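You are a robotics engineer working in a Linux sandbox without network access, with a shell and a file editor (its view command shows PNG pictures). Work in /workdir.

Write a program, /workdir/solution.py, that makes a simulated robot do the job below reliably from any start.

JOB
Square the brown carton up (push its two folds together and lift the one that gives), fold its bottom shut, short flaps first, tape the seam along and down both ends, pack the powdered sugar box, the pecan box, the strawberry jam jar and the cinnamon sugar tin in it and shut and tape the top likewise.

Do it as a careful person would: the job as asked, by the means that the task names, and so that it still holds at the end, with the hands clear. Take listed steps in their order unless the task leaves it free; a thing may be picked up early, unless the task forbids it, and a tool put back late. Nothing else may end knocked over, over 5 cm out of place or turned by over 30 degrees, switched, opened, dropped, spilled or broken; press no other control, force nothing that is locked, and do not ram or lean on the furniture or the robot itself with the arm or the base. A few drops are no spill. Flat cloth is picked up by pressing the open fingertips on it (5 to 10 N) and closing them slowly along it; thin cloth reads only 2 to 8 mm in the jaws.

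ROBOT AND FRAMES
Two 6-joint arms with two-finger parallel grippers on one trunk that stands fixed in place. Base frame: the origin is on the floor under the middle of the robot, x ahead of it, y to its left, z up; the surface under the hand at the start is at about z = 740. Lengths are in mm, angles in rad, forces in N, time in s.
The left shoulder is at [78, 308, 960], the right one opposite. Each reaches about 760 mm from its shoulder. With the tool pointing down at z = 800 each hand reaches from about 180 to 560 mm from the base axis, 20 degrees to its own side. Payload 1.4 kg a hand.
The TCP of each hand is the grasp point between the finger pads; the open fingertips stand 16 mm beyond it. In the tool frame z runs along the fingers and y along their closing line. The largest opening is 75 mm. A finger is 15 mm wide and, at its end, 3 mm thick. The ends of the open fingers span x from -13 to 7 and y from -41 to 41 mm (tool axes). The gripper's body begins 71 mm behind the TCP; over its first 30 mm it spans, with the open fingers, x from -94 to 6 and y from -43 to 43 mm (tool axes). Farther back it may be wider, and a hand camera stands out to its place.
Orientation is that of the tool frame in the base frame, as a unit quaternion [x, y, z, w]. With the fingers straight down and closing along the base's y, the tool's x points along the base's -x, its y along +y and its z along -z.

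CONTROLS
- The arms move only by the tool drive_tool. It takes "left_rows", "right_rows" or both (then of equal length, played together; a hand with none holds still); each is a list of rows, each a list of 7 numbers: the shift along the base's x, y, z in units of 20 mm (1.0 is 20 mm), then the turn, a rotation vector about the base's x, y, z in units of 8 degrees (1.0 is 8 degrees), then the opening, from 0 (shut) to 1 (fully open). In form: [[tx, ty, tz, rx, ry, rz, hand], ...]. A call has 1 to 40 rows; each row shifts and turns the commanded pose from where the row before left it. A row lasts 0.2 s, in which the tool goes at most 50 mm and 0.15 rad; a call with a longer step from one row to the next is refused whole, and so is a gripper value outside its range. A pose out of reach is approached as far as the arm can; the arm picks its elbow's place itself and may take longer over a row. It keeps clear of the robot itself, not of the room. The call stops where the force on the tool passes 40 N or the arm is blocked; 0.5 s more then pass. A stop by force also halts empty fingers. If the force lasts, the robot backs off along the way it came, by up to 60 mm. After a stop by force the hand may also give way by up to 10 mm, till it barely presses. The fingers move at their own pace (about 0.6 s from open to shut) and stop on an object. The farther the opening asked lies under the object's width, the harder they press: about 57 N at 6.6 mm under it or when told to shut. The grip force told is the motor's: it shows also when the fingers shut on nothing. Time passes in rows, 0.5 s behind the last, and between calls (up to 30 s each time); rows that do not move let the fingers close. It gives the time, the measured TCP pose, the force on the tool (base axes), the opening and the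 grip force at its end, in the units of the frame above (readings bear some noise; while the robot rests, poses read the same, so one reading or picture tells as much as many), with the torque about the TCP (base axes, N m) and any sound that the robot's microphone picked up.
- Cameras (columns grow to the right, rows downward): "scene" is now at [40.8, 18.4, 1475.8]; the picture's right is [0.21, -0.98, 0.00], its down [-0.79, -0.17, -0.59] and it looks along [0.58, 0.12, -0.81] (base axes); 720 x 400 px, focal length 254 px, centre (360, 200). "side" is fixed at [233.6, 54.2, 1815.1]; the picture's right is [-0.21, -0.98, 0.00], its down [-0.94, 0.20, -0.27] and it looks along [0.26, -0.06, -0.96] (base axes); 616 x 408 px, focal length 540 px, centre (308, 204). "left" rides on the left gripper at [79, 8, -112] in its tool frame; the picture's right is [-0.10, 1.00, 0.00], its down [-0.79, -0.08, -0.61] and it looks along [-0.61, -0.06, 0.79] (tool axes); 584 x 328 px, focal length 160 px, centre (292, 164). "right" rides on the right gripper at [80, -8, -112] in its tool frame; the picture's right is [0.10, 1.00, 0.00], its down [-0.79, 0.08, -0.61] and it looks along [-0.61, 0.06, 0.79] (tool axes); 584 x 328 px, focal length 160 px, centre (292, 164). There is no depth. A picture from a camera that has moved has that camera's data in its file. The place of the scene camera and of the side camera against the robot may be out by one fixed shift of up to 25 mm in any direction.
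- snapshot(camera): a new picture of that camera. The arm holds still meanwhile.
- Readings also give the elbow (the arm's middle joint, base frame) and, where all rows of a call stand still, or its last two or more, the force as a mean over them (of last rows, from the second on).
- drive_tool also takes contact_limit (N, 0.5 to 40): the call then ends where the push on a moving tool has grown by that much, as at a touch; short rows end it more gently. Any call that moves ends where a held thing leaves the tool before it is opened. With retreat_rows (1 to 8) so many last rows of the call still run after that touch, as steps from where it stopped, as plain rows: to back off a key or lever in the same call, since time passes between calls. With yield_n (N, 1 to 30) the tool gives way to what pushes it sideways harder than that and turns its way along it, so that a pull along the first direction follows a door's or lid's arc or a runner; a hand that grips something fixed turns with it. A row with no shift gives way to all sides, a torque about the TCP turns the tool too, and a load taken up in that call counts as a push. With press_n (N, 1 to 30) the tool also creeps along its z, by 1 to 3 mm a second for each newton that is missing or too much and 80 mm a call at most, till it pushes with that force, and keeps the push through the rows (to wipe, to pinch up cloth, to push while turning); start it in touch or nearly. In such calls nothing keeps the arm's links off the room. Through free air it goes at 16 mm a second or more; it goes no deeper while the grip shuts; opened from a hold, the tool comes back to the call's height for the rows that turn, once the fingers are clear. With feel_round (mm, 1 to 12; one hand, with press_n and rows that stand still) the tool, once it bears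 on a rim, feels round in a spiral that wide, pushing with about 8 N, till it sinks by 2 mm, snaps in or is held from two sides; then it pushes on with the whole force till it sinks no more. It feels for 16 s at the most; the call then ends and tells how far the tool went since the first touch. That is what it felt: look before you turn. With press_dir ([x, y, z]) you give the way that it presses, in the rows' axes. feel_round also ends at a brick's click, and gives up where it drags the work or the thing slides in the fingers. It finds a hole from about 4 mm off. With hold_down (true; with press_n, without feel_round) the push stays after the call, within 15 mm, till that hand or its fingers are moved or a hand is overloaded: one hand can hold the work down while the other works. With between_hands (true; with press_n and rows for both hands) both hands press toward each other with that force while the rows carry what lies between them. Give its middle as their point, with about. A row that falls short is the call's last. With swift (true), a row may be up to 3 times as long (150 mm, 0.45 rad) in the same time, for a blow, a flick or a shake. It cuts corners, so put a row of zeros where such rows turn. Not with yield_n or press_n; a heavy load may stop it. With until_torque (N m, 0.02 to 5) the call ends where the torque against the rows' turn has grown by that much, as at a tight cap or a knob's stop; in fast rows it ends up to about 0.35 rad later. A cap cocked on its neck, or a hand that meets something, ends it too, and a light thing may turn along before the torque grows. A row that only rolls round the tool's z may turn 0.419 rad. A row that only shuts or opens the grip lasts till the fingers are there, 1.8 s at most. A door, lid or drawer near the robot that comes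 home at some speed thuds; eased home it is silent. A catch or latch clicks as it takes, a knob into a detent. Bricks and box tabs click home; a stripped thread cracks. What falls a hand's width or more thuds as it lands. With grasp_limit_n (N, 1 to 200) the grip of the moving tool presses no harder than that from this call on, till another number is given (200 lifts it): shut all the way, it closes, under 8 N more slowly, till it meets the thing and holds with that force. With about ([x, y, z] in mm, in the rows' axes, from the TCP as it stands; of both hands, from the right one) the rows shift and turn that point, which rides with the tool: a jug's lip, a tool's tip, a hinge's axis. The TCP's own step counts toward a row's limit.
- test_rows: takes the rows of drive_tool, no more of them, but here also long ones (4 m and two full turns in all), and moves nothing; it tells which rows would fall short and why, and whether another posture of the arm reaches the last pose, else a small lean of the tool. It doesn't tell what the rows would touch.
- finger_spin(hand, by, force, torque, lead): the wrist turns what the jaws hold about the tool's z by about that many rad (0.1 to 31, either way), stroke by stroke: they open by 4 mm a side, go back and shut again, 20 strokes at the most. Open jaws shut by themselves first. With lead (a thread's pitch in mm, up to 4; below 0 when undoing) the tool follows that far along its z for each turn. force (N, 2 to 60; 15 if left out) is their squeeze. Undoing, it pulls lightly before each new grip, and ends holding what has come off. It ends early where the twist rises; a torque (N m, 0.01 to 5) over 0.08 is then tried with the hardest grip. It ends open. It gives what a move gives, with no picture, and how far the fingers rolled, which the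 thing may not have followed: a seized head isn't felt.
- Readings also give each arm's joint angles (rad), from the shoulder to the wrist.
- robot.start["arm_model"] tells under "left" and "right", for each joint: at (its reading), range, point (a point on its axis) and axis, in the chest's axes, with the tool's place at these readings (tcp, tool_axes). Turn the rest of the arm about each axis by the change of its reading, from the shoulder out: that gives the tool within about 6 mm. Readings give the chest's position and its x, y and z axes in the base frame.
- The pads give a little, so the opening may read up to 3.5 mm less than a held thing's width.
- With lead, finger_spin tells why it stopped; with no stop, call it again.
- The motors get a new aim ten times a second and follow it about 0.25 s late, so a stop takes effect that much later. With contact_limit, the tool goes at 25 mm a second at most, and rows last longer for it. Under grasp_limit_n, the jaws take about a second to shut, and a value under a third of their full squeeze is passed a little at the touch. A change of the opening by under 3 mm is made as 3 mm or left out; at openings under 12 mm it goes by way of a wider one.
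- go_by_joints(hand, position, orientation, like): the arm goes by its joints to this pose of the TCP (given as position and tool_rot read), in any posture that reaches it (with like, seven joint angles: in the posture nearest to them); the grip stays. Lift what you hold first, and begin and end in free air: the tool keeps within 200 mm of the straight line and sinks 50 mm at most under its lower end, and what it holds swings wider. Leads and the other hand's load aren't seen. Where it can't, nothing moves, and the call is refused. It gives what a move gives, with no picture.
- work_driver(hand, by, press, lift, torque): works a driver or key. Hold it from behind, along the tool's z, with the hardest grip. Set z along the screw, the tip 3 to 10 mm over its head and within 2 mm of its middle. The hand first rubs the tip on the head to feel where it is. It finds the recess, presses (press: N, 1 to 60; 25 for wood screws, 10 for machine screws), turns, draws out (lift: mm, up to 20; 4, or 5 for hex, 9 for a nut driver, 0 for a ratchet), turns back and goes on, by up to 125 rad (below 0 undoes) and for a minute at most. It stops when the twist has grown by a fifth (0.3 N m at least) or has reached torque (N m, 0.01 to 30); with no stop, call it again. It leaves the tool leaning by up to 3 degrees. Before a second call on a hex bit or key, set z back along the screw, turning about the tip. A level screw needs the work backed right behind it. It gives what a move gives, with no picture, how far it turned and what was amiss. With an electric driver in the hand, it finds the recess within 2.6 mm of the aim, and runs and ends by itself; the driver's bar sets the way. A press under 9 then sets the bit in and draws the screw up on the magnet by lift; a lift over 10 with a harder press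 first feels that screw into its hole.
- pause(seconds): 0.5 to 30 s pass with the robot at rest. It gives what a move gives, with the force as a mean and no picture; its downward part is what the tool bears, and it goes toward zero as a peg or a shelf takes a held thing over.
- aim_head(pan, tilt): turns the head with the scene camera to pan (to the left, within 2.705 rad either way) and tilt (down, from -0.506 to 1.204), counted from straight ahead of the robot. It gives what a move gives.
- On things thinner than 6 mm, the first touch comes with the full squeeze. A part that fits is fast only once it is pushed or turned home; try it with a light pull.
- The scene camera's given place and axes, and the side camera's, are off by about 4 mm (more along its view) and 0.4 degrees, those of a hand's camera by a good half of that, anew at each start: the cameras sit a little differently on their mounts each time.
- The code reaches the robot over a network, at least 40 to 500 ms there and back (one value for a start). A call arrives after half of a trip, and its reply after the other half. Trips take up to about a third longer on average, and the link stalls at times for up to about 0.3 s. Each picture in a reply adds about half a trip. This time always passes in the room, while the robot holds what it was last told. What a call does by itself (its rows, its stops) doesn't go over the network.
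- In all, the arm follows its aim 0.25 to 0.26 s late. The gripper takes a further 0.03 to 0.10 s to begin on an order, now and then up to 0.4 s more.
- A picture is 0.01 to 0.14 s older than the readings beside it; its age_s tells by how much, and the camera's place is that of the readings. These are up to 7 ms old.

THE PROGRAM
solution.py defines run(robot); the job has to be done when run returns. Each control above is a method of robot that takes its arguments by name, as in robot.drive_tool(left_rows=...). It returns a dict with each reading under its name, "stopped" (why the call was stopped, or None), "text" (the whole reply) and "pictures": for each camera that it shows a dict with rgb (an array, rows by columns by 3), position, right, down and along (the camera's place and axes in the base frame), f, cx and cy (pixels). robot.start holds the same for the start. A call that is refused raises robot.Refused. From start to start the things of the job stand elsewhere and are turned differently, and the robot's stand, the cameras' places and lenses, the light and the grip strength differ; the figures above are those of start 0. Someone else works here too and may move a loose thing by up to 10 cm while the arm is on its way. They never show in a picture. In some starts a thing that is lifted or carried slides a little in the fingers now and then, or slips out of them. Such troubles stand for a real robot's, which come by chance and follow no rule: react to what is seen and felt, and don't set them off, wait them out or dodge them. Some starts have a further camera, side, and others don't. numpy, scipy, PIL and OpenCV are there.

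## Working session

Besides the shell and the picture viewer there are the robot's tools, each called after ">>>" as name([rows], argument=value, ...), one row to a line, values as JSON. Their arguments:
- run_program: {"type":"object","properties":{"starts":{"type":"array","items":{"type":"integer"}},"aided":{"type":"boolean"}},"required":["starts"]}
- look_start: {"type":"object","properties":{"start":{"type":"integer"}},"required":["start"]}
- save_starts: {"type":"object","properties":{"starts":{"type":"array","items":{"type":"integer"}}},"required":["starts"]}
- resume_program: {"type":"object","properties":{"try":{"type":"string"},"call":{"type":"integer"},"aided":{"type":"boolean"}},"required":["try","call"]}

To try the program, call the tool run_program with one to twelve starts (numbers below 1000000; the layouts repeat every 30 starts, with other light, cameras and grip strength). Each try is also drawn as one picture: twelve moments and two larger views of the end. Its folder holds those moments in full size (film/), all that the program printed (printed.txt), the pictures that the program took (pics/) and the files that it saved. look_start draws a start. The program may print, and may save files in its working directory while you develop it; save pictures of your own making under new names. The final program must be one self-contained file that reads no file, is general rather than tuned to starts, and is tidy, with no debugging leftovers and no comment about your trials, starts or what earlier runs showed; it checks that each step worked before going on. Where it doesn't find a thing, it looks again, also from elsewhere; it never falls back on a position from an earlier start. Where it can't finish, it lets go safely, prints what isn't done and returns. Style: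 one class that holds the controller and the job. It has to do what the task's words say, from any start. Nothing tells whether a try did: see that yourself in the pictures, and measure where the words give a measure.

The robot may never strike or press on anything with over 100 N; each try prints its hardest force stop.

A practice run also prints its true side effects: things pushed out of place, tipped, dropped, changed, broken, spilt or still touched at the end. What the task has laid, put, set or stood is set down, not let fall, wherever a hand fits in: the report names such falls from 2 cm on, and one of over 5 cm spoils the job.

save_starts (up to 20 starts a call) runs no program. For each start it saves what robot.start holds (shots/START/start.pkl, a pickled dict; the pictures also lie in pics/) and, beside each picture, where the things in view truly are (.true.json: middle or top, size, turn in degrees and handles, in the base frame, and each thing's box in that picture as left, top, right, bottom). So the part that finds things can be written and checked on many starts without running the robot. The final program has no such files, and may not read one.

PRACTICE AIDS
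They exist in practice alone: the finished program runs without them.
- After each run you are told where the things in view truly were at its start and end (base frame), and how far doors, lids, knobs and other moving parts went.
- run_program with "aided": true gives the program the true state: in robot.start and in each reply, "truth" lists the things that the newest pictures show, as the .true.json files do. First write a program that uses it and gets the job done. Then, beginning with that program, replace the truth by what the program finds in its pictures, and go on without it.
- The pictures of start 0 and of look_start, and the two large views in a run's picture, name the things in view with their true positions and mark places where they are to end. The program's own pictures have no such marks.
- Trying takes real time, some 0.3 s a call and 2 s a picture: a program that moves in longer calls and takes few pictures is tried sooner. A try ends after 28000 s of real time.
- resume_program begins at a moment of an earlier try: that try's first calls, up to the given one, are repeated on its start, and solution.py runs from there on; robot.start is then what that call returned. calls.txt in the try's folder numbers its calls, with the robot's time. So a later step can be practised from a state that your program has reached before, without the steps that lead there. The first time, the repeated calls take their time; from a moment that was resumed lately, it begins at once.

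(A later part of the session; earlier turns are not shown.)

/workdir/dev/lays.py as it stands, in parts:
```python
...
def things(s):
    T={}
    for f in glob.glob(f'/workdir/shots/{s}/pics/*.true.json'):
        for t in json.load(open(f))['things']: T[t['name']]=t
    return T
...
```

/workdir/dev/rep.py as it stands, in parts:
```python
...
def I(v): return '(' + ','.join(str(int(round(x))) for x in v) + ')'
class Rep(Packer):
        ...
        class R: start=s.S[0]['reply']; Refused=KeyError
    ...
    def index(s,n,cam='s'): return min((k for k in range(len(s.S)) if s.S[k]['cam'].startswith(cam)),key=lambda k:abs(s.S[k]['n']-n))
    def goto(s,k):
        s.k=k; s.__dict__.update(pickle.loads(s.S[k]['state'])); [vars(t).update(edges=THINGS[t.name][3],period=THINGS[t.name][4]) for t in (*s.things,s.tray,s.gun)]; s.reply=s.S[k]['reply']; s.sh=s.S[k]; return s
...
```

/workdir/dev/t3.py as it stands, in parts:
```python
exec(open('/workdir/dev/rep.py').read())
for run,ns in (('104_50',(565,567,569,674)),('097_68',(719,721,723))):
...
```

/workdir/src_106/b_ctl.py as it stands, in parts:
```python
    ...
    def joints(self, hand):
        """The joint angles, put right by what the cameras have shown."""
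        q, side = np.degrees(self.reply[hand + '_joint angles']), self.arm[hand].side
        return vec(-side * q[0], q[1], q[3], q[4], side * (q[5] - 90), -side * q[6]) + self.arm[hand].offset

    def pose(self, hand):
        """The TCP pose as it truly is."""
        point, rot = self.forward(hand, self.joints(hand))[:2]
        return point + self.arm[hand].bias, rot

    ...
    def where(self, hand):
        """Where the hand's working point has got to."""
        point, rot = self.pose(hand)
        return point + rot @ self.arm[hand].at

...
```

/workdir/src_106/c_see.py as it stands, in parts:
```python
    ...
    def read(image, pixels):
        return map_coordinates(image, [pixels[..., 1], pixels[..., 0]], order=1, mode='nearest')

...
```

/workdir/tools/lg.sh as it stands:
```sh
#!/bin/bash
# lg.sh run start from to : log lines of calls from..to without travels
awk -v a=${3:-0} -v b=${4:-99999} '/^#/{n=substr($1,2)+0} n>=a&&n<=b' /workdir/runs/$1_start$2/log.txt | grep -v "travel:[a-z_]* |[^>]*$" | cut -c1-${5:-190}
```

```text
truly, at the end (base frame, mm): brown carton middle [476.0, -190.0, 798.0], turned -57.0 degrees; powdered sugar box middle [411.0, -298.0, 765.0], turned -151.0 degrees; brown carton inside top [416.0, -229.0, 748.0], turned -57.0 degrees; pecan box middle [358.0, -213.0, 763.0], turned 34.0 degrees; strawberry jam jar middle [449.0, -250.0, 769.0], turned -104.0 degrees; cinnamon sugar tin middle [406.0, -180.0, 767.0], turned 73.0 degrees; brown carton back top flap middle [383.0, -245.0, 853.0], turned to 89.6 degrees (shut 90.0, open 0.0); brown carton right top flap middle [452.0, -282.0, 849.0], turned to 89.7 degrees (shut 90.0, open 0.0); brown carton back wall middle [353.0, -264.0, 797.0], turned to 87.9 degrees (shut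 90.0, open 0.0); brown carton right wall middle [470.0, -313.0, 797.0], turned to 92.1 degrees (shut 90.0, open 0.0); yellow napkin middle [486.0, 499.0, 764.0], its own corners [[453.0, 529.0, 741.0], [474.0, 381.0, 745.0], [515.0, 525.0, 799.0], [494.0, 623.0, 729.0]], 22% lying open; brown carton front top flap middle [446.0, -210.0, 853.0], turned to 90.0 degrees (shut 90.0, open 0.0); brown carton left top flap middle [378.0, -172.0, 849.0], turned to 89.7 degrees (shut 90.0, open 0.0); brown carton back bottom flap middle [383.0, -245.0, 742.0], turned to 89.9 degrees (shut 90.0, open 0.0); brown carton left wall middle [359.0, -142.0, 797.0], turned to 92.1 degrees (shut 90.0, open 0.0); red tape gun middle [510.0, -638.0, 769.0], turned -5.0 degrees
truly, parts that move: brown carton left bottom flap turns from 90 (shut) to 0 (open) degrees: 0 at the start, 0 to 158.2 on the way, 89.7 at the end; brown carton front bottom flap turns from 90 (shut) to 0 (open) degrees: 0 at the start, -1.5 to 90.4 on the way, 89.9 at the end; brown carton back bottom flap turns from 90 (shut) to 0 (open) degrees: 0 at the start, -3.5 to 90.4 on the way, 89.9 at the end; brown carton right bottom flap turns from 90 (shut) to 0 (open) degrees: -0 at the start, -1.5 to 156.9 on the way, 89.7 at the end; brown carton left wall turns from 90 (shut) to 0 (open) degrees: 2 at the start, 2 to 135 on the way, 92.1 at the end; brown carton back wall turns from 90 (shut) to 0 (open) degrees: 178 at the start, 45 to 178 on the way, 87.9 at the end; brown carton left top flap turns from 90 (shut) to 0 (open) degrees: 0 at the start, 0 to 149.8 on the way, 89.7 at the end; brown carton front top flap turns from 90 (shut) to 0 (open) degrees: 0 at the start, -1.7 to 90.4 on the way, 90 at the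 end
Trouble with "tape the bottom": stopped in row 7 (right hand): the held thing left the tool; the commanded pose is now the measured one
Trouble with "tape the bottom": stopped in row 6 (right hand): the held thing left the tool; the commanded pose is now the measured one
Trouble with "pack the things": the right hand has lost what it held
Trouble with "pack the things": the left hand has lost what it held
The carton is packed, and taped at both ends.
fith@0 meha@6 lata@22 sqca@40 stca@90 fosh@122 fosh@139 folo@154 tabo@226 tabo@296! fica@365 fita@366 tabo@368! fica@383 fita@384 tabo@386 tabo@439 tuca@443 path@464 path@502 path@526 path@546 path@569 path@589! fica@604 path@605 path@628! fica@647 path@648 path@670 fosh@696 fosh@710 folo@726 tato@796 tato@839 tato@975 puta@979 end@1003 real 1342s cpu 131 | c 415,-227,57 yaw -57 th 88

start 40: the program ran to its end; ended at 1311 s after 649 calls; force stops 0; side effects: none; picture: runs/106_start40/film.png
truly, at the start (base frame, mm): powdered sugar box middle [366.0, 246.0, 762.0], turned -118.0 degrees; brown carton inside top [404.0, -132.0, 813.0], turned -108.0 degrees; pecan box middle [321.0, 162.0, 760.0], turned -118.0 degrees; strawberry jam jar middle [453.0, 200.0, 766.0], turned -118.0 degrees; cinnamon sugar tin middle [407.0, 115.0, 764.0], turned -118.0 degrees; brown carton front bottom flap middle [364.0, -119.0, 742.0], turned to 0.0 degrees (shut 90.0, open 0.0); brown carton left bottom flap middle [377.0, -91.0, 748.0], turned to 0.0 degrees (shut 90.0, open 0.0); brown carton back bottom flap middle [321.0, -252.0, 751.0], turned to 0.0 degrees (shut 90.0, open 0.0); toppings tray middle [386.0, 181.0, 746.0], turned -118.0 degrees; brown carton left wall middle [460.0,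 -119.0, 748.0], turned to 2.0 degrees (shut 90.0, open 0.0); brown carton back wall middle [408.0, -280.0, 751.0], turned to 178.0 degrees (shut 90.0, open 0.0); brown carton left top flap middle [544.0, -146.0, 748.0], turned to 0.0 degrees (shut 90.0, open 0.0); brown carton front top flap middle [538.0, -176.0, 742.0], turned to 0.0 degrees (shut 90.0, open 0.0); brown carton back top flap middle [494.0, -309.0, 751.0], turned to 0.0 degrees (shut 90.0, open 0.0); carton leaflet middle [708.0, -105.0, 873.0], turned -98.0 degrees
truly, at the end (base frame, mm): brown carton middle [497.0, -187.0, 866.0], turned 114.0 degrees; powdered sugar box middle [366.0, 246.0, 762.0], turned -118.0 degrees; brown carton inside top [432.0, -216.0, 916.0], turned 114.0 degrees; pecan box middle [321.0, 162.0, 760.0], turned -118.0 degrees; strawberry jam jar middle [453.0, 200.0, 766.0], turned -118.0 degrees; cinnamon sugar tin middle [407.0, 115.0, 764.0], turned -118.0 degrees; brown carton left bottom flap middle [459.0, -280.0, 918.0], turned to 89.7 degrees (shut 90.0, open 0.0); brown carton back bottom flap middle [401.0, -236.0, 922.0], turned to 89.6 degrees (shut 90.0, open 0.0); brown carton back wall middle [369.0, -251.0, 866.0], turned to 87.6 degrees (shut 90.0, open 0.0); brown carton left wall middle [475.0, -312.0, 866.0], turned to 92.4 degrees (shut 90.0, open 0.0); yellow napkin middle [436.0, 549.0, 764.0], its own corners [[403.0, 579.0, 741.0], [424.0, 431.0, 745.0], [465.0, 575.0, 799.0], [444.0, 673.0, 729.0]], 22% lying open; brown carton front bottom flap middle [465.0, -201.0, 922.0], turned to 89.8 degrees (shut 90.0, open 0.0); brown carton back top flap middle [369.0, -251.0, 775.0], turned to 0.1 degrees (shut 90.0, open 0.0); brown carton left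 top flap middle [475.0, -312.0, 779.0], turned to 0.0 degrees (shut 90.0, open 0.0); brown carton right bottom flap middle [407.0, -158.0, 918.0], turned to 89.7 degrees (shut 90.0, open 0.0); red tape gun middle [444.0, -602.0, 769.0], turned 16.0 degrees
truly, parts that move: brown carton front bottom flap turns from 90 (shut) to 0 (open) degrees: 0 at the start, -1.5 to 90.4 on the way, 89.8 at the end; brown carton left bottom flap turns from 90 (shut) to 0 (open) degrees: 0 at the start, -0.1 to 158 on the way, 89.7 at the end; brown carton back bottom flap turns from 90 (shut) to 0 (open) degrees: 0 at the start, -1.7 to 90.4 on the way, 89.6 at the end; brown carton left wall turns from 90 (shut) to 0 (open) degrees: 2 at the start, 2 to 135 on the way, 92.4 at the end; brown carton back wall turns from 90 (shut) to 0 (open) degrees: 178 at the start, 45 to 178 on the way, 87.6 at the end; brown carton left top flap turns from 90 (shut) to 0 (open) degrees: 0 at the start, 0 to 0 on the way, 0 at the end; brown carton front top flap turns from 90 (shut) to 0 (open) degrees: 0 at the start, -1.2 to 2.8 on the way, 1.1 at the end; brown carton back top flap turns from 90 (shut) to 0 (open) degrees: 0 at the start, -0.6 to 2.8 on the way, 0.1 at the end
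Trouble with "tape the bottom": the roller has slipped off the end wall
Trouble with "tape the bottom": the roller has slipped off the end wall
Trouble with "tape the bottom": the roller has slipped off the carton
Trouble with "tape the bottom": the roller has slipped off the carton
Trouble with "tape the bottom": the roller has slipped off the carton
Trouble with "tape the bottom": the roller has slipped off the carton
Trouble with "tape the bottom": the roller has slipped off the carton
fith@0 meha@6 lata@25 sqca@42 stca@69 fosh@86 fosh@101 folo@117 tabo@202 tabo@282! fica@377 tabo@378! fica@436 tabo@437! fica@511 tabo@512! fica@544 tabo@545! fica@580 tabo@581! fica@613 tabo@614! end@649 real 910s cpu 114 | c 433,-219,126 yaw -66 th 92

start 41: the program ran to its end; ended at 2466 s after 1107 calls; force stops 0; side effects: none; picture: runs/106_start41/film.png
truly, at the start (base frame, mm): brown carton middle [445.0, -210.0, 742.0], turned -90.0 degrees; powdered sugar box middle [616.0, 90.0, 762.0], turned 97.0 degrees; brown carton inside top [395.0, -210.0, 813.0], turned -90.0 degrees; pecan box middle [604.0, 186.0, 760.0], turned 97.0 degrees; strawberry jam jar middle [518.0, 78.0, 766.0], turned 97.0 degrees; cinnamon sugar tin middle [506.0, 173.0, 764.0], turned 97.0 degrees; yellow napkin middle [486.0, 549.0, 764.0], its own corners [[453.0, 579.0, 741.0], [474.0, 431.0, 745.0], [515.0, 575.0, 799.0], [494.0, 673.0, 729.0]], 22% lying open; brown carton left bottom flap middle [358.0, -180.0, 748.0], turned to 0.0 degrees (shut 90.0, open 0.0); brown carton front bottom flap middle [354.0, -210.0, 742.0], turned to 0.0 degrees (shut 90.0, open 0.0); brown carton back bottom flap middle [354.0, -350.0, 751.0], turned to 0.0 degrees (shut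 90.0, open 0.0); brown carton left wall middle [445.0, -180.0, 748.0], turned to 2.0 degrees (shut 90.0, open 0.0); brown carton back wall middle [445.0, -350.0, 751.0], turned to 178.0 degrees (shut 90.0, open 0.0); brown carton left top flap middle [532.0, -180.0, 748.0], turned to 0.0 degrees (shut 90.0, open 0.0); brown carton front top flap middle [536.0, -210.0, 742.0], turned to 0.0 degrees (shut 90.0, open 0.0); brown carton back top flap middle [536.0, -350.0, 751.0], turned to 0.0 degrees (shut 90.0, open 0.0); red tape gun middle [495.0, -545.0, 769.0], turned 5.0 degrees
truly, at the end (base frame, mm): brown carton middle [481.0, -177.0, 797.0], turned -56.0 degrees; powdered sugar box middle [414.0, -280.0, 765.0], turned 30.0 degrees; brown carton inside top [422.0, -217.0, 748.0], turned -56.0 degrees; pecan box middle [364.0, -203.0, 763.0], turned -144.0 degrees; strawberry jam jar middle [457.0, -239.0, 769.0], turned 69.0 degrees; cinnamon sugar tin middle [405.0, -167.0, 767.0], turned 38.0 degrees; brown carton back top flap middle [389.0, -233.0, 853.0], turned to 89.6 degrees (shut 90.0, open 0.0); brown carton right top flap middle [458.0, -269.0, 849.0], turned to 89.7 degrees (shut 90.0, open 0.0); brown carton back wall middle [359.0, -252.0, 797.0], turned to 87.9 degrees (shut 90.0, open 0.0); brown carton right wall middle [476.0, -300.0, 797.0], turned to 92.1 degrees (shut 90.0, open 0.0); brown carton front top flap middle [452.0, -197.0, 853.0], turned to 89.7 degrees (shut 90.0, open 0.0); yellow napkin middle [486.0, 549.0, 764.0], its own corners [[453.0, 579.0, 741.0], [474.0, 431.0, 745.0], [515.0, 575.0, 799.0], [494.0, 673.0, 729.0]], 22% lying open; red tape gun middle [506.0, -544.0, 769.0], turned 6.0 degrees; brown carton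 left top flap middle [382.0, -160.0, 849.0], turned to 89.7 degrees (shut 90.0, open 0.0); brown carton back bottom flap middle [389.0, -233.0, 742.0], turned to 90.0 degrees (shut 90.0, open 0.0); brown carton left wall middle [364.0, -130.0, 797.0], turned to 92.1 degrees (shut 90.0, open 0.0)
truly, parts that move: brown carton left bottom flap turns from 90 (shut) to 0 (open) degrees: 0 at the start, -0.3 to 157.9 on the way, 89.7 at the end; brown carton front bottom flap turns from 90 (shut) to 0 (open) degrees: 0 at the start, -1.5 to 90.4 on the way, 90 at the end; brown carton back bottom flap turns from 90 (shut) to 0 (open) degrees: 0 at the start, -5.3 to 90.4 on the way, 90 at the end; brown carton left wall turns from 90 (shut) to 0 (open) degrees: 2 at the start, 2 to 135 on the way, 92.1 at the end; brown carton back wall turns from 90 (shut) to 0 (open) degrees: 178 at the start, 45 to 178 on the way, 87.9 at the end; brown carton left top flap turns from 90 (shut) to 0 (open) degrees: 0 at the start, 0 to 150.2 on the way, 89.7 at the end; brown carton front top flap turns from 90 (shut) to 0 (open) degrees: 0 at the start, -2.5 to 90.4 on the way, 89.7 at the end; brown carton back top flap turns from 90 (shut) to 0 (open) degrees: 0 at the start, -4 to 90.4 on the way, 89.6 at the end
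Trouble with "fold the short bottom flaps": the right hand cannot reach where it has to go
Trouble with "pack the things": the strawberry jam jar is not where it was
Trouble with "pack the things": a pose is out of reach
The carton is packed, and taped at both ends.
fith@0 meha@5 lata@24 sqca@43 stca@72 fosh@104! fica@142 stca@143 fosh@162 fosh@198 folo@214 tabo@313 tabo@354 tabo@448 tuca@452 path@474 path@514 path@546 path@570 path@601 path@626! fica@637 path@638 path@667 path@691! fica@701 path@702 fosh@731 fosh@748 folo@764 tato@840 tato@932 tato@1036 tato@1078 puta@1081 end@1107 real 1506s cpu 129 | c 420,-215,57 yaw -56 th 88

start 42: the program ran to its end; ended at 2651 s after 1166 calls; force stops 0; side effects: none; picture: runs/106_start42/film.png
truly, at the start (base frame, mm): brown carton middle [496.0, -242.0, 742.0], turned -88.0 degrees; powdered sugar box middle [555.0, -36.0, 762.0], turned 90.0 degrees; brown carton inside top [447.0, -243.0, 813.0], turned -88.0 degrees; pecan box middle [555.0, 60.0, 760.0], turned 90.0 degrees; strawberry jam jar middle [457.0, -36.0, 766.0], turned 90.0 degrees; cinnamon sugar tin middle [457.0, 60.0, 764.0], turned 90.0 degrees; brown carton left bottom flap middle [408.0, -214.0, 748.0], turned to 0.0 degrees (shut 90.0, open 0.0); brown carton front bottom flap middle [405.0, -244.0, 742.0], turned to 0.0 degrees (shut 90.0, open 0.0); yellow napkin middle [486.0, 549.0, 764.0], its own corners [[453.0, 579.0, 741.0], [474.0, 431.0, 745.0], [515.0, 575.0, 799.0], [494.0, 673.0, 729.0]], 22% lying open; brown carton left wall middle [495.0, -212.0, 748.0], turned to 2.0 degrees (shut 90.0, open 0.0); brown carton back bottom flap middle [409.0, -384.0, 751.0], turned to 0.0 degrees (shut 90.0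, open 0.0); brown carton back wall middle [500.0, -382.0, 751.0], turned to 178.0 degrees (shut 90.0, open 0.0); brown carton left top flap middle [583.0, -209.0, 748.0], turned to 0.0 degrees (shut 90.0, open 0.0); brown carton front top flap middle [587.0, -239.0, 742.0], turned to 0.0 degrees (shut 90.0, open 0.0); brown carton back top flap middle [592.0, -379.0, 751.0], turned to 0.0 degrees (shut 90.0, open 0.0); toppings tray middle [507.0, 12.0, 746.0], turned 90.0 degrees
truly, at the end (base frame, mm): brown carton middle [489.0, -209.0, 797.0], turned -61.0 degrees; powdered sugar box middle [417.0, -311.0, 765.0], turned 26.0 degrees; brown carton inside top [427.0, -244.0, 748.0], turned -61.0 degrees; pecan box middle [373.0, -224.0, 763.0], turned -151.0 degrees; strawberry jam jar middle [466.0, -282.0, 769.0], turned 75.0 degrees; cinnamon sugar tin middle [422.0, -196.0, 767.0], turned -80.0 degrees; brown carton back top flap middle [392.0, -257.0, 853.0], turned to 89.3 degrees (shut 90.0, open 0.0); brown carton right top flap middle [459.0, -299.0, 849.0], turned to 89.7 degrees (shut 90.0, open 0.0); brown carton back wall middle [361.0, -274.0, 797.0], turned to 87.6 degrees (shut 90.0, open 0.0); brown carton right wall middle [474.0, -331.0, 797.0], turned to 92.4 degrees (shut 90.0, open 0.0); brown carton front top flap middle [458.0, -227.0, 853.0], turned to 89.6 degrees (shut 90.0, open 0.0); brown carton left top flap middle [392.0, -185.0, 849.0], turned to 89.7 degrees (shut 90.0, open 0.0); yellow napkin middle [486.0, 549.0, 764.0], its own corners [[453.0, 579.0, 741.0], [474.0, 431.0, 745.0], [515.0, 575.0, 799.0], [494.0, 673.0, 729.0]], 22% lying open; brown carton back bottom flap middle [392.0, -257.0, 742.0], turned to 90.0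 degrees (shut 90.0, open 0.0); red tape gun middle [480.0, -569.0, 769.0], turned -9.0 degrees; brown carton left wall middle [376.0, -153.0, 797.0], turned to 92.4 degrees (shut 90.0, open 0.0)
truly, parts that move: brown carton left bottom flap turns from 90 (shut) to 0 (open) degrees: 0 at the start, 0 to 155.7 on the way, 89.7 at the end; brown carton front bottom flap turns from 90 (shut) to 0 (open) degrees: 0 at the start, -0.3 to 90.4 on the way, 90 at the end; brown carton left wall turns from 90 (shut) to 0 (open) degrees: 2 at the start, 2 to 135 on the way, 92.4 at the end; brown carton back bottom flap turns from 90 (shut) to 0 (open) degrees: 0 at the start, -2.7 to 90.4 on the way, 90 at the end; brown carton back wall turns from 90 (shut) to 0 (open) degrees: 178 at the start, 45 to 178 on the way, 87.6 at the end; brown carton left top flap turns from 90 (shut) to 0 (open) degrees: 0 at the start, -0.7 to 148.7 on the way, 89.7 at the end; brown carton front top flap turns from 90 (shut) to 0 (open) degrees: 0 at the start, -1.7 to 90.4 on the way, 89.6 at the end; brown carton back top flap turns from 90 (shut) to 0 (open) degrees: 0 at the start, -3.6 to 90.4 on the way, 89.3 at the end
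Trouble with "pack the things": the powdered sugar box has been moved
Trouble with "pack the things": the fingers have missed the cinnamon sugar tin
While backing off: a pose is out of reach
Trouble with "pack the things": the fingers have missed the cinnamon sugar tin
While backing off: a pose is out of reach
The carton is packed, and taped at both ends.
fith@0 meha@6 lata@25 sqca@43 stca@107 fosh@123 fosh@138 folo@151 tabo@261 tabo@326 tabo@441 tuca@464 path@485 path@512! fica@523 path@524 path@546 path@573 path@598 path@652! fica@673 path@674! fica@693 path@694 path@718 fosh@742 fosh@757 folo@772 tato@849 tato@923 tato@1021 tato@1137 puta@1140 end@1166 real 1586s cpu 134 | c 425,-242,57 yaw -61 th 88

start 75: the program ran to its end; ended at 1706 s after 906 calls; force stops 0; side effects: none; picture: runs/106_start75/film.png
truly, at the start (base frame, mm): brown carton middle [491.0, -155.0, 742.0], turned -90.0 degrees; powdered sugar box middle [597.0, 20.0, 762.0], turned 85.0 degrees; brown carton inside top [442.0, -154.0, 813.0], turned -90.0 degrees; pecan box middle [605.0, 115.0, 760.0], turned 85.0 degrees; strawberry jam jar middle [499.0, 27.0, 766.0], turned 85.0 degrees; cinnamon sugar tin middle [507.0, 123.0, 764.0], turned 85.0 degrees; brown carton back bottom flap middle [399.0, -294.0, 751.0], turned to 0.0 degrees (shut 90.0, open 0.0); brown carton front bottom flap middle [400.0, -154.0, 742.0], turned to 0.0 degrees (shut 90.0, open 0.0); brown carton left bottom flap middle [404.0, -124.0, 748.0], turned to 0.0 degrees (shut 90.0, open 0.0); brown carton back wall middle [490.0, -294.0, 751.0], turned to 178.0 degrees (shut 90.0, open 0.0); brown carton left wall middle [492.0, -124.0, 748.0], turned to 2.0 degrees (shut 90.0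, open 0.0); yellow napkin middle [536.0, 599.0, 764.0], its own corners [[503.0, 629.0, 741.0], [524.0, 481.0, 745.0], [565.0, 625.0, 799.0], [544.0, 723.0, 729.0]], 22% lying open; brown carton back top flap middle [582.0, -295.0, 751.0], turned to 0.0 degrees (shut 90.0, open 0.0); brown carton front top flap middle [583.0, -155.0, 742.0], turned to 0.0 degrees (shut 90.0, open 0.0); brown carton left top flap middle [579.0, -125.0, 748.0], turned to 0.0 degrees (shut 90.0, open 0.0); red tape gun middle [556.0, -492.0, 769.0], turned 9.0 degrees
truly, at the end (base frame, mm): brown carton middle [367.0, -274.0, 798.0], turned 121.0 degrees; powdered sugar box middle [453.0, -201.0, 764.0], turned -148.0 degrees; brown carton inside top [428.0, -237.0, 748.0], turned 121.0 degrees; pecan box middle [493.0, -269.0, 763.0], turned 32.0 degrees; strawberry jam jar middle [413.0, -253.0, 766.0], turned -85.0 degrees; cinnamon sugar tin middle [449.0, -309.0, 768.0], turned 168.0 degrees; brown carton front top flap middle [367.0, -274.0, 890.0], turned to -1.2 degrees (shut 90.0, open 0.0); brown carton left top flap middle [467.0, -299.0, 871.0], turned to 52.5 degrees (shut 90.0, open 0.0); brown carton left wall middle [481.0, -323.0, 798.0], turned to 89.8 degrees (shut 90.0, open 0.0); brown carton right top flap middle [393.0, -179.0, 860.0], turned to 73.5 degrees (shut 90.0, open 0.0); brown carton back top flap middle [487.0, -200.0, 889.0], turned to 4.7 degrees (shut 90.0, open 0.0); brown carton front bottom flap middle [397.0, -256.0, 742.0], turned to 89.6 degrees (shut 90.0, open 0.0); brown carton left bottom flap middle [462.0, -293.0, 746.0], turned to 89.6 degrees (shut 90.0, open 0.0); yellow napkin middle [536.0, 599.0, 764.0], its own corners [[503.0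, 629.0, 741.0], [524.0, 481.0, 745.0], [565.0, 625.0, 799.0], [544.0, 723.0, 729.0]], 22% lying open; brown carton right wall middle [375.0, -150.0, 798.0], turned to 89.8 degrees (shut 90.0, open 0.0); brown carton back wall middle [489.0, -199.0, 797.0], turned to 90.2 degrees (shut 90.0, open 0.0)
truly, parts that move: brown carton back bottom flap turns from 90 (shut) to 0 (open) degrees: 0 at the start, -4.4 to 90.4 on the way, 89.6 at the end; brown carton front bottom flap turns from 90 (shut) to 0 (open) degrees: 0 at the start, -2 to 90.4 on the way, 89.6 at the end; brown carton left bottom flap turns from 90 (shut) to 0 (open) degrees: 0 at the start, 0 to 157.1 on the way, 89.6 at the end; brown carton back wall turns from 90 (shut) to 0 (open) degrees: 178 at the start, 45 to 178 on the way, 90.2 at the end; brown carton left wall turns from 90 (shut) to 0 (open) degrees: 2 at the start, 2 to 135 on the way, 89.8 at the end; brown carton back top flap turns from 90 (shut) to 0 (open) degrees: 0 at the start, -1.7 to 25.5 on the way, 4.7 at the end; brown carton front top flap turns from 90 (shut) to 0 (open) degrees: 0 at the start, -2.6 to 1.9 on the way, -1.2 at the end; brown carton left top flap turns from 90 (shut) to 0 (open) degrees: 0 at the start, -0.9 to 129.5 on the way, 52.5 at the end
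Trouble with "pack the things": the fingers have missed the cinnamon sugar tin
While backing off: a pose is out of reach
While backing off: a pose is out of reach
Trouble with "fold the long top flaps": a long flap has jammed on the short ones
Trouble with "fold the long top flaps": a long flap has jammed on the short ones
Trouble with "fold the long top flaps": a long flap has jammed on the short ones
Trouble with "fold the long top flaps": a long flap has jammed on the short ones
Not done: fold the short top flaps; fold the long top flaps; tape the top; put the tape gun back
fith@0 meha@6 lata@22 sqca@38 stca@75 fosh@109 fosh@126 folo@140 tabo@232 tabo@276 tabo@368 tuca@372 path@393 path@413 path@442 path@467 path@494 path@515 path@547 path@567! fica@588 path@589 fosh@622 fosh@645 folo@662! fica@683 fosh@684 fosh@701 folo@717! fica@737 fosh@738 fosh@753 folo@788! fica@827 fosh@828 fosh@843 folo@859! fica@879 puta@880 end@906 real 1040s cpu 96 | c 428,-237,58 yaw -59 th 90 bT=5 lT=52 rT=74

start 49: the program ran to its end; ended at 1755 s after 879 calls; force stops 0; side effects: none; picture: runs/106_start49/film.png
truly, at the start (base frame, mm): powdered sugar box middle [467.0, 254.0, 762.0], turned -145.0 degrees; brown carton inside top [451.0, -132.0, 813.0], turned -116.0 degrees; pecan box middle [388.0, 199.0, 760.0], turned -145.0 degrees; strawberry jam jar middle [523.0, 173.0, 766.0], turned -145.0 degrees; cinnamon sugar tin middle [444.0, 119.0, 764.0], turned -145.0 degrees; brown carton back bottom flap middle [351.0, -238.0, 751.0], turned to 0.0 degrees (shut 90.0, open 0.0); brown carton right bottom flap middle [342.0, -267.0, 744.0], turned to -0.0 degrees (shut 90.0, open 0.0); brown carton front bottom flap middle [414.0, -113.0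, 742.0], turned to 0.0 degrees (shut 90.0, open 0.0); brown carton left bottom flap middle [430.0, -88.0, 748.0], turned to 0.0 degrees (shut 90.0, open 0.0); brown carton back wall middle [433.0, -279.0, 751.0], turned to 178.0 degrees (shut 90.0, open 0.0); yellow napkin middle [486.0, 549.0, 764.0], its own corners [[453.0, 579.0, 741.0], [474.0, 431.0, 745.0], [515.0, 575.0, 799.0], [494.0, 673.0, 729.0]], 22% lying open; brown carton left wall middle [509.0, -127.0, 748.0], turned to 2.0 degrees (shut 90.0, open 0.0); brown carton back top flap middle [515.0, -320.0, 751.0], turned to 0.0 degrees (shut 90.0, open 0.0); brown carton front top flap middle [577.0, -194.0, 742.0], turned to 0.0 degrees (shut 90.0, open 0.0); brown carton left top flap middle [587.0, -166.0, 748.0], turned to 0.0 degrees (shut 90.0, open 0.0); toppings tray middle [455.0, 187.0, 746.0], turned -145.0 degrees
truly, at the end (base frame, mm): brown carton middle [498.0, -179.0, 797.0], turned -61.0 degrees; powdered sugar box middle [423.0, -272.0, 765.0], turned 26.0 degrees; brown carton inside top [435.0, -213.0, 748.0], turned -61.0 degrees; pecan box middle [374.0, -188.0, 763.0], turned -148.0 degrees; strawberry jam jar middle [472.0, -241.0, 769.0], turned -156.0 degrees; cinnamon sugar tin middle [432.0, -170.0, 767.0], turned 109.0 degrees; brown carton back top flap middle [405.0, -235.0, 853.0], turned to 89.8 degrees (shut 90.0, open 0.0); brown carton right top flap middle [467.0, -274.0, 849.0], turned to 89.7 degrees (shut 90.0, open 0.0); brown carton back wall middle [374.0, -252.0, 797.0], turned to 91.9 degrees (shut 90.0, open 0.0); brown carton right wall middle [485.0, -304.0, 797.0], turned to 88.1 degrees (shut 90.0, open 0.0); yellow napkin middle [486.0, 549.0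, 764.0], its own corners [[453.0, 579.0, 741.0], [474.0, 431.0, 745.0], [515.0, 575.0, 799.0], [494.0, 673.0, 729.0]], 22% lying open; brown carton front top flap middle [467.0, -196.0, 853.0], turned to 90.0 degrees (shut 90.0, open 0.0); red tape gun middle [477.0, -596.0, 769.0], turned 6.0 degrees; brown carton left top flap middle [405.0, -157.0, 849.0], turned to 89.7 degrees (shut 90.0, open 0.0); brown carton back bottom flap middle [405.0, -235.0, 742.0], turned to 90.0 degrees (shut 90.0, open 0.0); brown carton left wall middle [386.0, -126.0, 797.0], turned to 88.1 degrees (shut 90.0, open 0.0)
truly, parts that move: brown carton back bottom flap turns from 90 (shut) to 0 (open) degrees: 0 at the start, -1.8 to 90.4 on the way, 90 at the end; brown carton right bottom flap turns from 90 (shut) to 0 (open) degrees: -0 at the start, -1.5 to 154.5 on the way, 89.7 at the end; brown carton front bottom flap turns from 90 (shut) to 0 (open) degrees: 0 at the start, 0 to 90.4 on the way, 90 at the end; brown carton left bottom flap turns from 90 (shut) to 0 (open) degrees: 0 at the start, 0 to 155.3 on the way, 89.7 at the end; brown carton back wall turns from 90 (shut) to 0 (open) degrees: 178 at the start, 45 to 178 on the way, 91.9 at the end; brown carton left wall turns from 90 (shut) to 0 (open) degrees: 2 at the start, 2 to 135 on the way, 88.1 at the end; brown carton back top flap turns from 90 (shut) to 0 (open) degrees: 0 at the start, -2 to 90.3 on the way, 89.8 at the end; brown carton front top flap turns from 90 (shut) to 0 (open) degrees: 0 at the start, -2.4 to 90.4 on the way, 90 at the end
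Trouble with "pack the things": the left hand has lost what it held
The carton is packed, and taped at both ends.
fith@0 meha@6 lata@22 sqca@38 stca@82 fosh@102 fosh@118 folo@133 tabo@223 tabo@263 tabo@352 tuca@356 path@379 path@397 path@426 path@447 path@478! fica@517 path@518 path@542 path@566 path@592 fosh@620 fosh@634 folo@651 tato@723 tato@763 tato@854 puta@858 end@879 real 1116s cpu 104 | c 436,-215,57 yaw -61 th 92

start 50: the program ran to its end; ended at 1860 s after 920 calls; force stops 0; side effects: none; picture: runs/106_start50/film.png
truly, at the start (base frame, mm): brown carton middle [483.0, -237.0, 742.0], turned -68.0 degrees; powdered sugar box middle [450.0, 59.0, 762.0], turned 176.0 degrees; brown carton inside top [437.0, -256.0, 813.0], turned -68.0 degrees; pecan box middle [355.0, 66.0, 760.0], turned 176.0 degrees; strawberry jam jar middle [444.0, -39.0, 766.0], turned 176.0 degrees; cinnamon sugar tin middle [348.0, -32.0, 764.0], turned 176.0 degrees; brown carton left bottom flap middle [391.0, -242.0, 748.0], turned to 0.0 degrees (shut 90.0, open 0.0); brown carton front bottom flap middle [399.0, -272.0, 742.0], turned to 0.0 degrees (shut 90.0, open 0.0); brown carton left wall middle [471.0, -209.0, 748.0], turned to 2.0 degrees (shut 90.0, open 0.0); brown carton back bottom flap middle [452.0, -401.0, 751.0], turned to 0.0 degrees (shut 90.0, open 0.0); yellow napkin middle [486.0, 499.0, 764.0], its own corners [[453.0, 529.0, 741.0], [474.0, 381.0, 745.0], [515.0, 525.0, 799.0], [494.0, 623.0, 729.0]], 22% lying open; brown carton back wall middle [536.0, -366.0, 751.0], turned to 178.0 degrees (shut 90.0, open 0.0); brown carton left top flap middle [552.0, -176.0, 748.0], turned to 0.0 degrees (shut 90.0, open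 0.0); brown carton front top flap middle [567.0, -202.0, 742.0], turned to 0.0 degrees (shut 90.0, open 0.0); toppings tray middle [399.0, 14.0, 746.0], turned 176.0 degrees; brown carton back top flap middle [621.0, -331.0, 751.0], turned to 0.0 degrees (shut 90.0, open 0.0)
truly, at the end (base frame, mm): brown carton middle [482.0, -200.0, 798.0], turned -57.0 degrees; powdered sugar box middle [412.0, -296.0, 765.0], turned 30.0 degrees; brown carton inside top [422.0, -239.0, 748.0], turned -57.0 degrees; pecan box middle [362.0, -216.0, 763.0], turned 35.0 degrees; strawberry jam jar middle [466.0, -267.0, 769.0], turned 164.0 degrees; cinnamon sugar tin middle [414.0, -193.0, 767.0], turned -4.0 degrees; brown carton back top flap middle [389.0, -255.0, 853.0], turned to 89.5 degrees (shut 90.0, open 0.0); brown carton right top flap middle [458.0, -292.0, 849.0], turned to 89.7 degrees (shut 90.0, open 0.0); brown carton back wall middle [359.0, -274.0, 797.0], turned to 88.0 degrees (shut 90.0, open 0.0); brown carton right wall middle [476.0, -323.0, 797.0], turned to 92.0 degrees (shut 90.0, open 0.0); brown carton front top flap middle [452.0, -220.0, 853.0], turned to 89.7 degrees (shut 90.0, open 0.0); yellow napkin middle [486.0, 499.0, 764.0], its own corners [[453.0, 529.0, 741.0], [474.0, 381.0, 745.0], [515.0, 525.0, 799.0], [494.0, 623.0, 729.0]], 22% lying open; brown carton left top flap middle [383.0, -183.0, 849.0], turned to 89.7 degrees (shut 90.0, open 0.0); brown carton back bottom flap middle [389.0, -255.0, 742.0], turned to 89.9 degrees (shut 90.0, open 0.0); brown carton left wall middle [365.0, -152.0, 797.0], turned to 92.0 degrees (shut 90.0, open 0.0); brown carton front bottom flap middle [452.0, -220.0, 742.0], turned to 89.9 degrees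 (shut 90.0, open 0.0)
truly, parts that move: brown carton left bottom flap turns from 90 (shut) to 0 (open) degrees: 0 at the start, 0 to 156.8 on the way, 89.7 at the end; brown carton front bottom flap turns from 90 (shut) to 0 (open) degrees: 0 at the start, -1.6 to 90.4 on the way, 89.9 at the end; brown carton left wall turns from 90 (shut) to 0 (open) degrees: 2 at the start, 2 to 135 on the way, 92 at the end; brown carton back bottom flap turns from 90 (shut) to 0 (open) degrees: 0 at the start, -6.2 to 90.4 on the way, 89.9 at the end; brown carton back wall turns from 90 (shut) to 0 (open) degrees: 178 at the start, 45 to 178 on the way, 88 at the end; brown carton left top flap turns from 90 (shut) to 0 (open) degrees: 0 at the start, -0.2 to 147.6 on the way, 89.7 at the end; brown carton front top flap turns from 90 (shut) to 0 (open) degrees: 0 at the start, -1.6 to 90.4 on the way, 89.7 at the end; brown carton back top flap turns from 90 (shut) to 0 (open) degrees: 0 at the start, -0.5 to 90.3 on the way, 89.5 at the end
The carton is packed, and taped at both ends.
fith@0 meha@6 lata@22 sqca@43 stca@113 fosh@144 fosh@161 folo@176 tabo@269 tabo@313 tabo@403 tuca@407 path@430 path@452 path@479 path@503 path@529 path@563 fosh@606 fosh@621 folo@638 tato@714 tato@757 tato@891 puta@895 end@920 real 1201s cpu 121 | c 421,-237,57 yaw -57 th 88

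start 87: the program ran to its end; ended at 1719 s after 902 calls; force stops 0; side effects: none; picture: runs/106_start87/film.png
truly, at the start (base frame, mm): powdered sugar box middle [476.0, 185.0, 762.0], turned -114.0 degrees; brown carton inside top [478.0, -190.0, 813.0], turned -115.0 degrees; pecan box middle [437.0, 97.0, 760.0], turned -114.0 degrees; strawberry jam jar middle [565.0, 145.0, 766.0], turned -114.0 degrees; cinnamon sugar tin middle [526.0, 58.0, 764.0], turned -114.0 degrees; brown carton back bottom flap middle [380.0, -298.0, 751.0], turned to 0.0 degrees (shut 90.0, open 0.0); brown carton front bottom flap middle [440.0, -172.0, 742.0], turned to 0.0 degrees (shut 90.0, open 0.0); brown carton left bottom flap middle [457.0, -146.0, 748.0], turned to 0.0 degrees (shut 90.0, open 0.0); brown carton right bottom flap middle [371.0, -327.0, 744.0], turned to -0.0 degrees (shut 90.0, open 0.0); brown carton back wall middle [463.0, -337.0, 751.0], turned to 178.0 degrees (shut 90.0, open 0.0); brown carton left wall middle [536.0, -184.0, 748.0], turned to 2.0 degrees (shut 90.0, open 0.0); yellow napkin middle [536.0, 549.0, 764.0], its own corners [[503.0, 579.0, 741.0], [524.0, 431.0, 745.0], [565.0, 575.0, 799.0], [544.0, 673.0, 729.0]], 22% lying open; brown carton back top flap middle [545.0, -376.0, 751.0], turned to 0.0 degrees (shut 90.0, open 0.0); brown carton left top flap middle [615.0, -221.0, 748.0], turned to 0.0 degrees (shut 90.0, open 0.0); brown carton front top flap middle [605.0, -250.0, 742.0], turned to 0.0 degrees (shut 90.0, open 0.0); toppings tray middle [500.0, 122.0, 746.0], turned -114.0 degrees
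truly, at the end (base frame, mm): brown carton middle [505.0, -188.0, 797.0], turned -62.0 degrees; powdered sugar box middle [422.0, -275.0, 765.0], turned -153.0 degrees; brown carton inside top [442.0, -222.0, 748.0], turned -62.0 degrees; pecan box middle [383.0, -190.0, 763.0], turned 29.0 degrees; strawberry jam jar middle [475.0, -246.0, 769.0], turned -119.0 degrees; cinnamon sugar tin middle [438.0, -173.0, 767.0], turned 59.0 degrees; brown carton back top flap middle [408.0, -235.0, 853.0], turned to 89.8 degrees (shut 90.0, open 0.0); brown carton right top flap middle [472.0, -278.0, 849.0], turned to 89.7 degrees (shut 90.0, open 0.0); brown carton back wall middle [376.0, -252.0, 797.0], turned to 88.6 degrees (shut 90.0, open 0.0); brown carton right wall middle [488.0, -310.0, 797.0], turned to 91.4 degrees (shut 90.0, open 0.0); brown carton front top flap middle [473.0, -205.0, 853.0], turned to 90.0 degrees (shut 90.0, open 0.0); brown carton left top flap middle [409.0, -162.0, 849.0], turned to 89.7 degrees (shut 90.0, open 0.0); yellow napkin middle [536.0, 549.0, 764.0], its own corners [[503.0, 579.0, 741.0], [524.0, 431.0, 745.0], [565.0, 575.0, 799.0], [544.0, 673.0, 729.0]], 22% lying open; brown carton back bottom flap middle [408.0, -235.0, 742.0], turned to 90.0 degrees (shut 90.0, open 0.0); red tape gun middle [542.0, -550.0, 769.0], turned 11.0 degrees; brown carton left wall middle [393.0, -130.0, 797.0], turned to 91.4 degrees (shut 90.0, open 0.0)
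truly, parts that move: brown carton back bottom flap turns from 90 (shut) to 0 (open) degrees: 0 at the start, -3.2 to 90.4 on the way, 90 at the end; brown carton front bottom flap turns from 90 (shut) to 0 (open) degrees: 0 at the start, -3.3 to 90.3 on the way, 89.9 at the end; brown carton left bottom flap turns from 90 (shut) to 0 (open) degrees: 0 at the start, 0 to 155.1 on the way, 89.7 at the end; brown carton right bottom flap turns from 90 (shut) to 0 (open) degrees: -0 at the start, -1.5 to 155.9 on the way, 89.7 at the end; brown carton back wall turns from 90 (shut) to 0 (open) degrees: 178 at the start, 45 to 178 on the way, 88.6 at the end; brown carton left wall turns from 90 (shut) to 0 (open) degrees: 2 at the start, 2 to 135 on the way, 91.4 at the end; brown carton back top flap turns from 90 (shut) to 0 (open) degrees: 0 at the start, 0 to 90.4 on the way, 89.8 at the end; brown carton left top flap turns from 90 (shut) to 0 (open) degrees: 0 at the start, 0 to 147.8 on the way, 89.7 at the end
The carton is packed, and taped at both ends.
fith@0 meha@6 lata@22 sqca@42 stca@110 fosh@140 fosh@156 folo@170 tabo@260 tabo@304 tabo@394 tuca@398 path@419 path@461 path@485 path@505 path@535 path@560 path@583 path@607 fosh@636 fosh@653 folo@669 tato@741 tato@783 tato@875 puta@879 end@902 real 1110s cpu 110 | c 440,-220,57 yaw -62 th 89
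```

```bash
cd /workdir; tools/lg.sh 106 31 503 660 150 | grep -v "^  #.*look s[0-9]* " | sed 's/| c.*//' | head -75
```

```text
#506 pick:5 r(-198,72,90) e(-3,-2,-3) F(1,1,-3) w72 jar(-204,64,22) h0,44 
  #509 look_at straw r68/49 d(3,0,5) (12,-1,0)
#510 pick:5 r(-194,75,56) e(-1,1,1) F(0,0,-2) w72 jar(-204,64,22) h0,44 
  #512 look_at straw r68/54 d(-1,-1,-2) (12,0,0)
#513 pick:10 r(-194,73,32) e(0,-1,-1) F(0,0,-1) w72 jar(-204,64,22) h0,44 
#517 pick:12 r(-195,79,37) e(-1,5,4) F(0,0,-1) w48 jar(-203,69,22) h0,44 
#518 pick:17 l(-606,281,249) e(-5,-2,-1) F(1,0,0) w72 r(-194,79,100) e(0,5,7) F(0,0,-3) w33 jar(-200,88,22) h0,44 
#519 pick:17 l(-605,281,249) e(-3,-2,-1) F(1,0,0) w72 r(-192,81,104) e(2,7,11) F(0,0,-2) w12 jar(-200,88,22) h0,44 
!! TROUBLE the right hand has lost what it held
#520 withdraw:11 r(-190,82,106) e(2,2,2) F(-1,0,1) w32 jar(-200,88,22) h0,44 
#521 let_go:withdraw r(-228,118,211) e(-14,38,-2) F(0,0,1) w32 jar(-200,88,22) h0,44 
== find the carton again 0 (call 522)
== pack the things 4 (call 523)
   chosen strawberry jam jar (396,-3,740) right None of 3
#526 pick:5 r(-194,78,90) e(0,-2,-3) F(0,0,-1) w72 jar(-202,72,22) h0,44 
  #530 look_at straw r67/54 d(4,4,8) (10,-3,0)
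#531 pick:5 r(-189,80,55) e(1,1,0) F(0,0,0) w72 jar(-202,72,22) h0,44 
  #532 look_at straw r66/51 d(0,-1,0) (11,-2,0)
#533 pick:10 r(-189,81,33) e(2,0,0) F(0,0,0) w72 jar(-202,72,22) h0,44 
#537 pick:12 r(-191,80,33) e(1,-1,0) F(0,0,1) w48 jar(-202,70,22) h0,44 
#538 pick:17 r(-191,82,95) e(1,2,2) F(0,0,1) w48 jar(-203,73,83) h61,44 
#542 stow:4 r(-48,0,190) e(1,0,0) F(0,0,0) w48 jar(-55,-8,180) h155,49 
#548 stow:7 r(-47,-26,85) e(2,-1,0) F(-1,0,-2) w48 jar(-50,-33,73) h48,50 
#549 stow:9 r(-44,-18,55) e(5,7,4) F(-1,0,-2) w48 jar(-45,-24,43) h20,47 
#550 stow:17 r(-43,-16,54) e(6,8,3) F(-1,0,-2) w61 jar(-46,-25,30) h7,45 
#551 stow:18 r(-47,1,216) e(2,1,1) F(-1,0,-1) w61 jar(-46,-27,29) h7,45 
== pack the things 5 (call 551)
   chosen cinnamon sugar tin (533,229,744) left (374,-18,740) of 2
#555 pick:5 l(-329,311,93) e(2,-3,0) F(0,1,-3) w72 tin(-331,300,24) h4,40 
  #557 look_at cinna l66/55 d(3,1,2) (4,12,0)
#558 pick:5 l(-341,309,54) e(-1,0,-2) F(0,0,0) w72 tin(-331,300,24) h4,40 
  #559 look_at cinna l67/53 d(-1,1,1) (6,11,0)
#560 pick:10 l(-338,311,36) e(0,0,3) F(0,0,-1) w72 tin(-331,300,24) h4,40 
#564 pick:12 l(-337,310,36) e(1,0,3) F(0,0,-2) w53 tin(-331,302,24) h4,40 
#565 pick:17 l(-337,311,94) e(1,0,1) F(0,0,-2) w53 tin(-330,302,81) h61,40 
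#566 travel:relay l(-220,101,82) e(-24,49,3) F(5,-11,-23) w23 r(146,-200,249) e(0,-2,-1) F(0,0,1) w61 tin(-247,140,20) h0,40 
!! TROUBLE the left hand has lost what it held
#568 let_go:withdraw l(-177,53,197) e(17,5,2) F(-1,0,-3) w0 tin(-247,140,20) h0,40 
== find the carton again 1 (call 569)
== pack the things 6 (call 570)
   chosen cinnamon sugar tin (436,72,740) left (374,-18,740) of 2
#573 pick:5 l(-241,143,88) e(3,-5,-1) F(-1,1,-2) w75 tin(-248,137,20) h0,40 
  #576 look_at cinna l66/54 d(5,6,1) (6,6,0)
#577 pick:5 l(-251,145,50) e(-2,1,-1) F(0,0,1) w75 tin(-248,137,20) h0,40 
  #581 look_at cinna l70/51 d(-3,2,0) (5,3,0)
#582 pick:10 l(-246,143,31) e(1,-1,2) F(0,0,0) w75 tin(-248,137,20) h0,40 
#585 pick:12 l(-243,144,33) e(5,1,4) F(0,0,-1) w52 tin(-247,137,20) h0,40 
#586 pick:17 l(-247,143,91) e(0,-1,2) F(0,0,0) w52 tin(-249,134,78) h57,41 
#588 relay:4 l(-194,45,46) e(2,-4,3) F(0,1,1) w52 tin(-199,41,36) h15,41 
#592 relay:6 l(-195,49,30) e(1,0,4) F(0,0,-2) w52 tin(-199,42,20) h0,40 
#593 relay:9 l(-197,50,26) e(-1,0,0) F(0,0,0) w74 tin(-199,42,20) h0,40 
#594 relay:10 l(-196,51,91) e(0,1,2) F(0,0,-1) w74 tin(-199,42,20) h0,40 
== pack the things 7 (call 595)
   chosen cinnamon sugar tin (377,-18,740) right None of 2
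#598 pick:5 r(-193,49,87) e(-2,-3,-2) F(1,0,-2) w75 tin(-199,42,20) h0,40 
  #601 look_at cinna r73/45 d(5,2,4) (9,-3,0)
#602 pick:5 r(-189,47,51) e(1,0,0) F(0,0,2) w75 tin(-199,42,20) h0,40 
  #604 look_at cinna r70/46 d(-2,-1,1) (10,-1,0)
#605 pick:10 r(-190,44,28) e(1,-4,-1) F(-1,1,2) w75 tin(-199,42,20) h0,40 
#608 pick:12 r(-189,49,28) e(1,0,-1) F(0,0,1) w54 tin(-199,42,20) h0,40 
#609 pick:17 r(-189,49,92) e(2,1,3) F(-1,0,3) w54 tin(-199,42,83) h62,41 
#612 stow:4 r(49,-2,189) e(0,-2,-1) F(0,0,1) w54 tin(40,-9,185) h162,47 
#617 stow:7 r(50,-22,87) e(1,3,2) F(-1,-1,1) w54 tin(34,-31,84) h62,43 
#618 stow:9 r(51,-23,47) e(2,2,3) F(-1,0,1) w54 tin(35,-32,44) h22,43 
#619 stow:17 r(49,-21,46) e(0,3,2) F(0,0,1) w66 tin(35,-33,27) h7,41 
#620 stow:18 r(48,0,217) e(-1,0,2) F(0,0,0) w66 tin(35,-33,27) h7,41 
== pack the things 8 (call 620)
   chosen powdered sugar box (666,273,744) left (360,-4,740) of 1
#624 pick:5 l(-304,446,93) e(2,1,4) F(0,1,-2) w74 sugar(-308,430,22) h4,36 
  #628 look_at powde l79/27 d(2,-3,3) (4,12,0)
#629 pick:5 l(-315,438,50) e(2,-2,-1) F(0,1,-1) w74 sugar(-308,430,22) h4,36 
  #631 look_at powde l73/46 d(-1,2,0) (5,14,0)
#632 pick:10 l(-320,443,32) e(-2,1,2) F(0,-1,1) w74 sugar(-308,430,22) h4,36 
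#635 pick:12 l(-319,442,29) e(-1,0,0) F(0,0,0) w45 sugar(-308,431,22) h4,36 
#636 pick:17 l(-317,450,100) e(1,8,11) F(0,0,-1) w12 sugar(-303,435,22) h4,36 
```

```bash
cd /workdir; tools/lg.sh 106 31 637 710 150 | grep "pick:1\|look_at\|chosen" | sed 's/| c.*//' ; python3 tools/pn.py 3 1 - 106_31#628l 106_31#631l 106_31#651l; cat > dev/t4.py <<'E'
exec(open('/workdir/dev/rep.py').read())
P=Rep('106_31')
for n in (631,651,670):
    P.goto(P.index(n,'l')); p,R=P.pose('left'); t=P.things[0]
    print(I(p),I(100*R[:,2]),I(100*R[:,1]),I(100*R[:,0]),I(t.foot),t.yaw, I(P.joints('left')), I(P.where('left')),P.sh['truth'][t.name]['centre'])
E
python3 dev/t4.py
```

```text
   chosen powdered sugar box (675,272,740) left (360,-4,740) of 1
  #647 look_at powde l79/28 d(-3,5,-5) (1,16,0)
  #652 look_at powde l74/45 d(2,2,2) (2,15,0)
#653 pick:10 l(-304,459,28) e(0,0,3) F(0,1,-1) w72 sugar(-291,450,22) h4,36 
#655 pick:12 l(-304,461,25) e(0,2,0) F(0,-1,1) w48 sugar(-291,451,22) h4,36 
#656 pick:17 l(-302,465,96) e(1,6,11) F(0,0,-1) w11 sugar(-285,455,22) h4,36 
   chosen powdered sugar box (684,269,740) left (360,-4,740) of 1
  #667 look_at powde l75/27 d(-5,1,-6) (5,14,0)
  #669 look_at powde l73/47 d(-1,0,-2) (6,14,0)
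#670 pick:10 l(-293,468,30) e(1,1,5) F(1,1,-2) w72 sugar(-285,455,22) h4,36 
#674 pick:12 l(-293,467,25) e(0,0,0) F(0,0,0) w37 sugar(-281,458,22) h4,36 
#675 pick:17 l(-291,474,99) e(2,7,14) F(1,1,-3) w8 sugar(-278,460,22) h4,36 
   chosen powdered sugar box (692,266,740) left (360,-4,740) of 1
  #686 look_at powde l80/28 d(-11,7,-4) (0,18,-1)
  #689 look_at powde l69/46 d(0,3,-1) (2,15,0)
#690 pick:10 l(-290,471,28) e(1,1,3) F(0,1,-1) w72 sugar(-278,460,22) h4,36 
#692 pick:12 l(-291,472,25) e(0,2,0) F(0,-1,0) w44 sugar(-277,461,23) h4,38 
#693 pick:17 l(-289,475,98) e(2,5,13) F(1,1,-3) w16 sugar(-278,460,22) h4,36 
   chosen powdered sugar box (236,-154,740) right None of 1
  #705 look_at powde r54/35 d(-2,2,-2) (-429,-411,27)
  #707 look_at powde r37/39 d(0,0,0) (-429,-411,27)
(650,282,805) (37,-1,-93) (82,-45,34) (43,89,16) (655,279,744) -27.425706560112236 (-6,58,65,35,1,112) (655,279,790) [651.0, 267.0, 762.0]
(655,284,803) (38,-1,-93) (83,-44,34) (41,90,16) (659,281,740) -26.564760258964284 (-6,60,61,37,2,111) (660,281,787) [658.0, 265.0, 762.0]
(665,279,802) (37,-1,-93) (83,-44,34) (41,90,15) (671,276,740) -26.53979109766397 (-6,62,56,40,2,110) (670,276,787) [666.0, 262.0, 762.0]
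```

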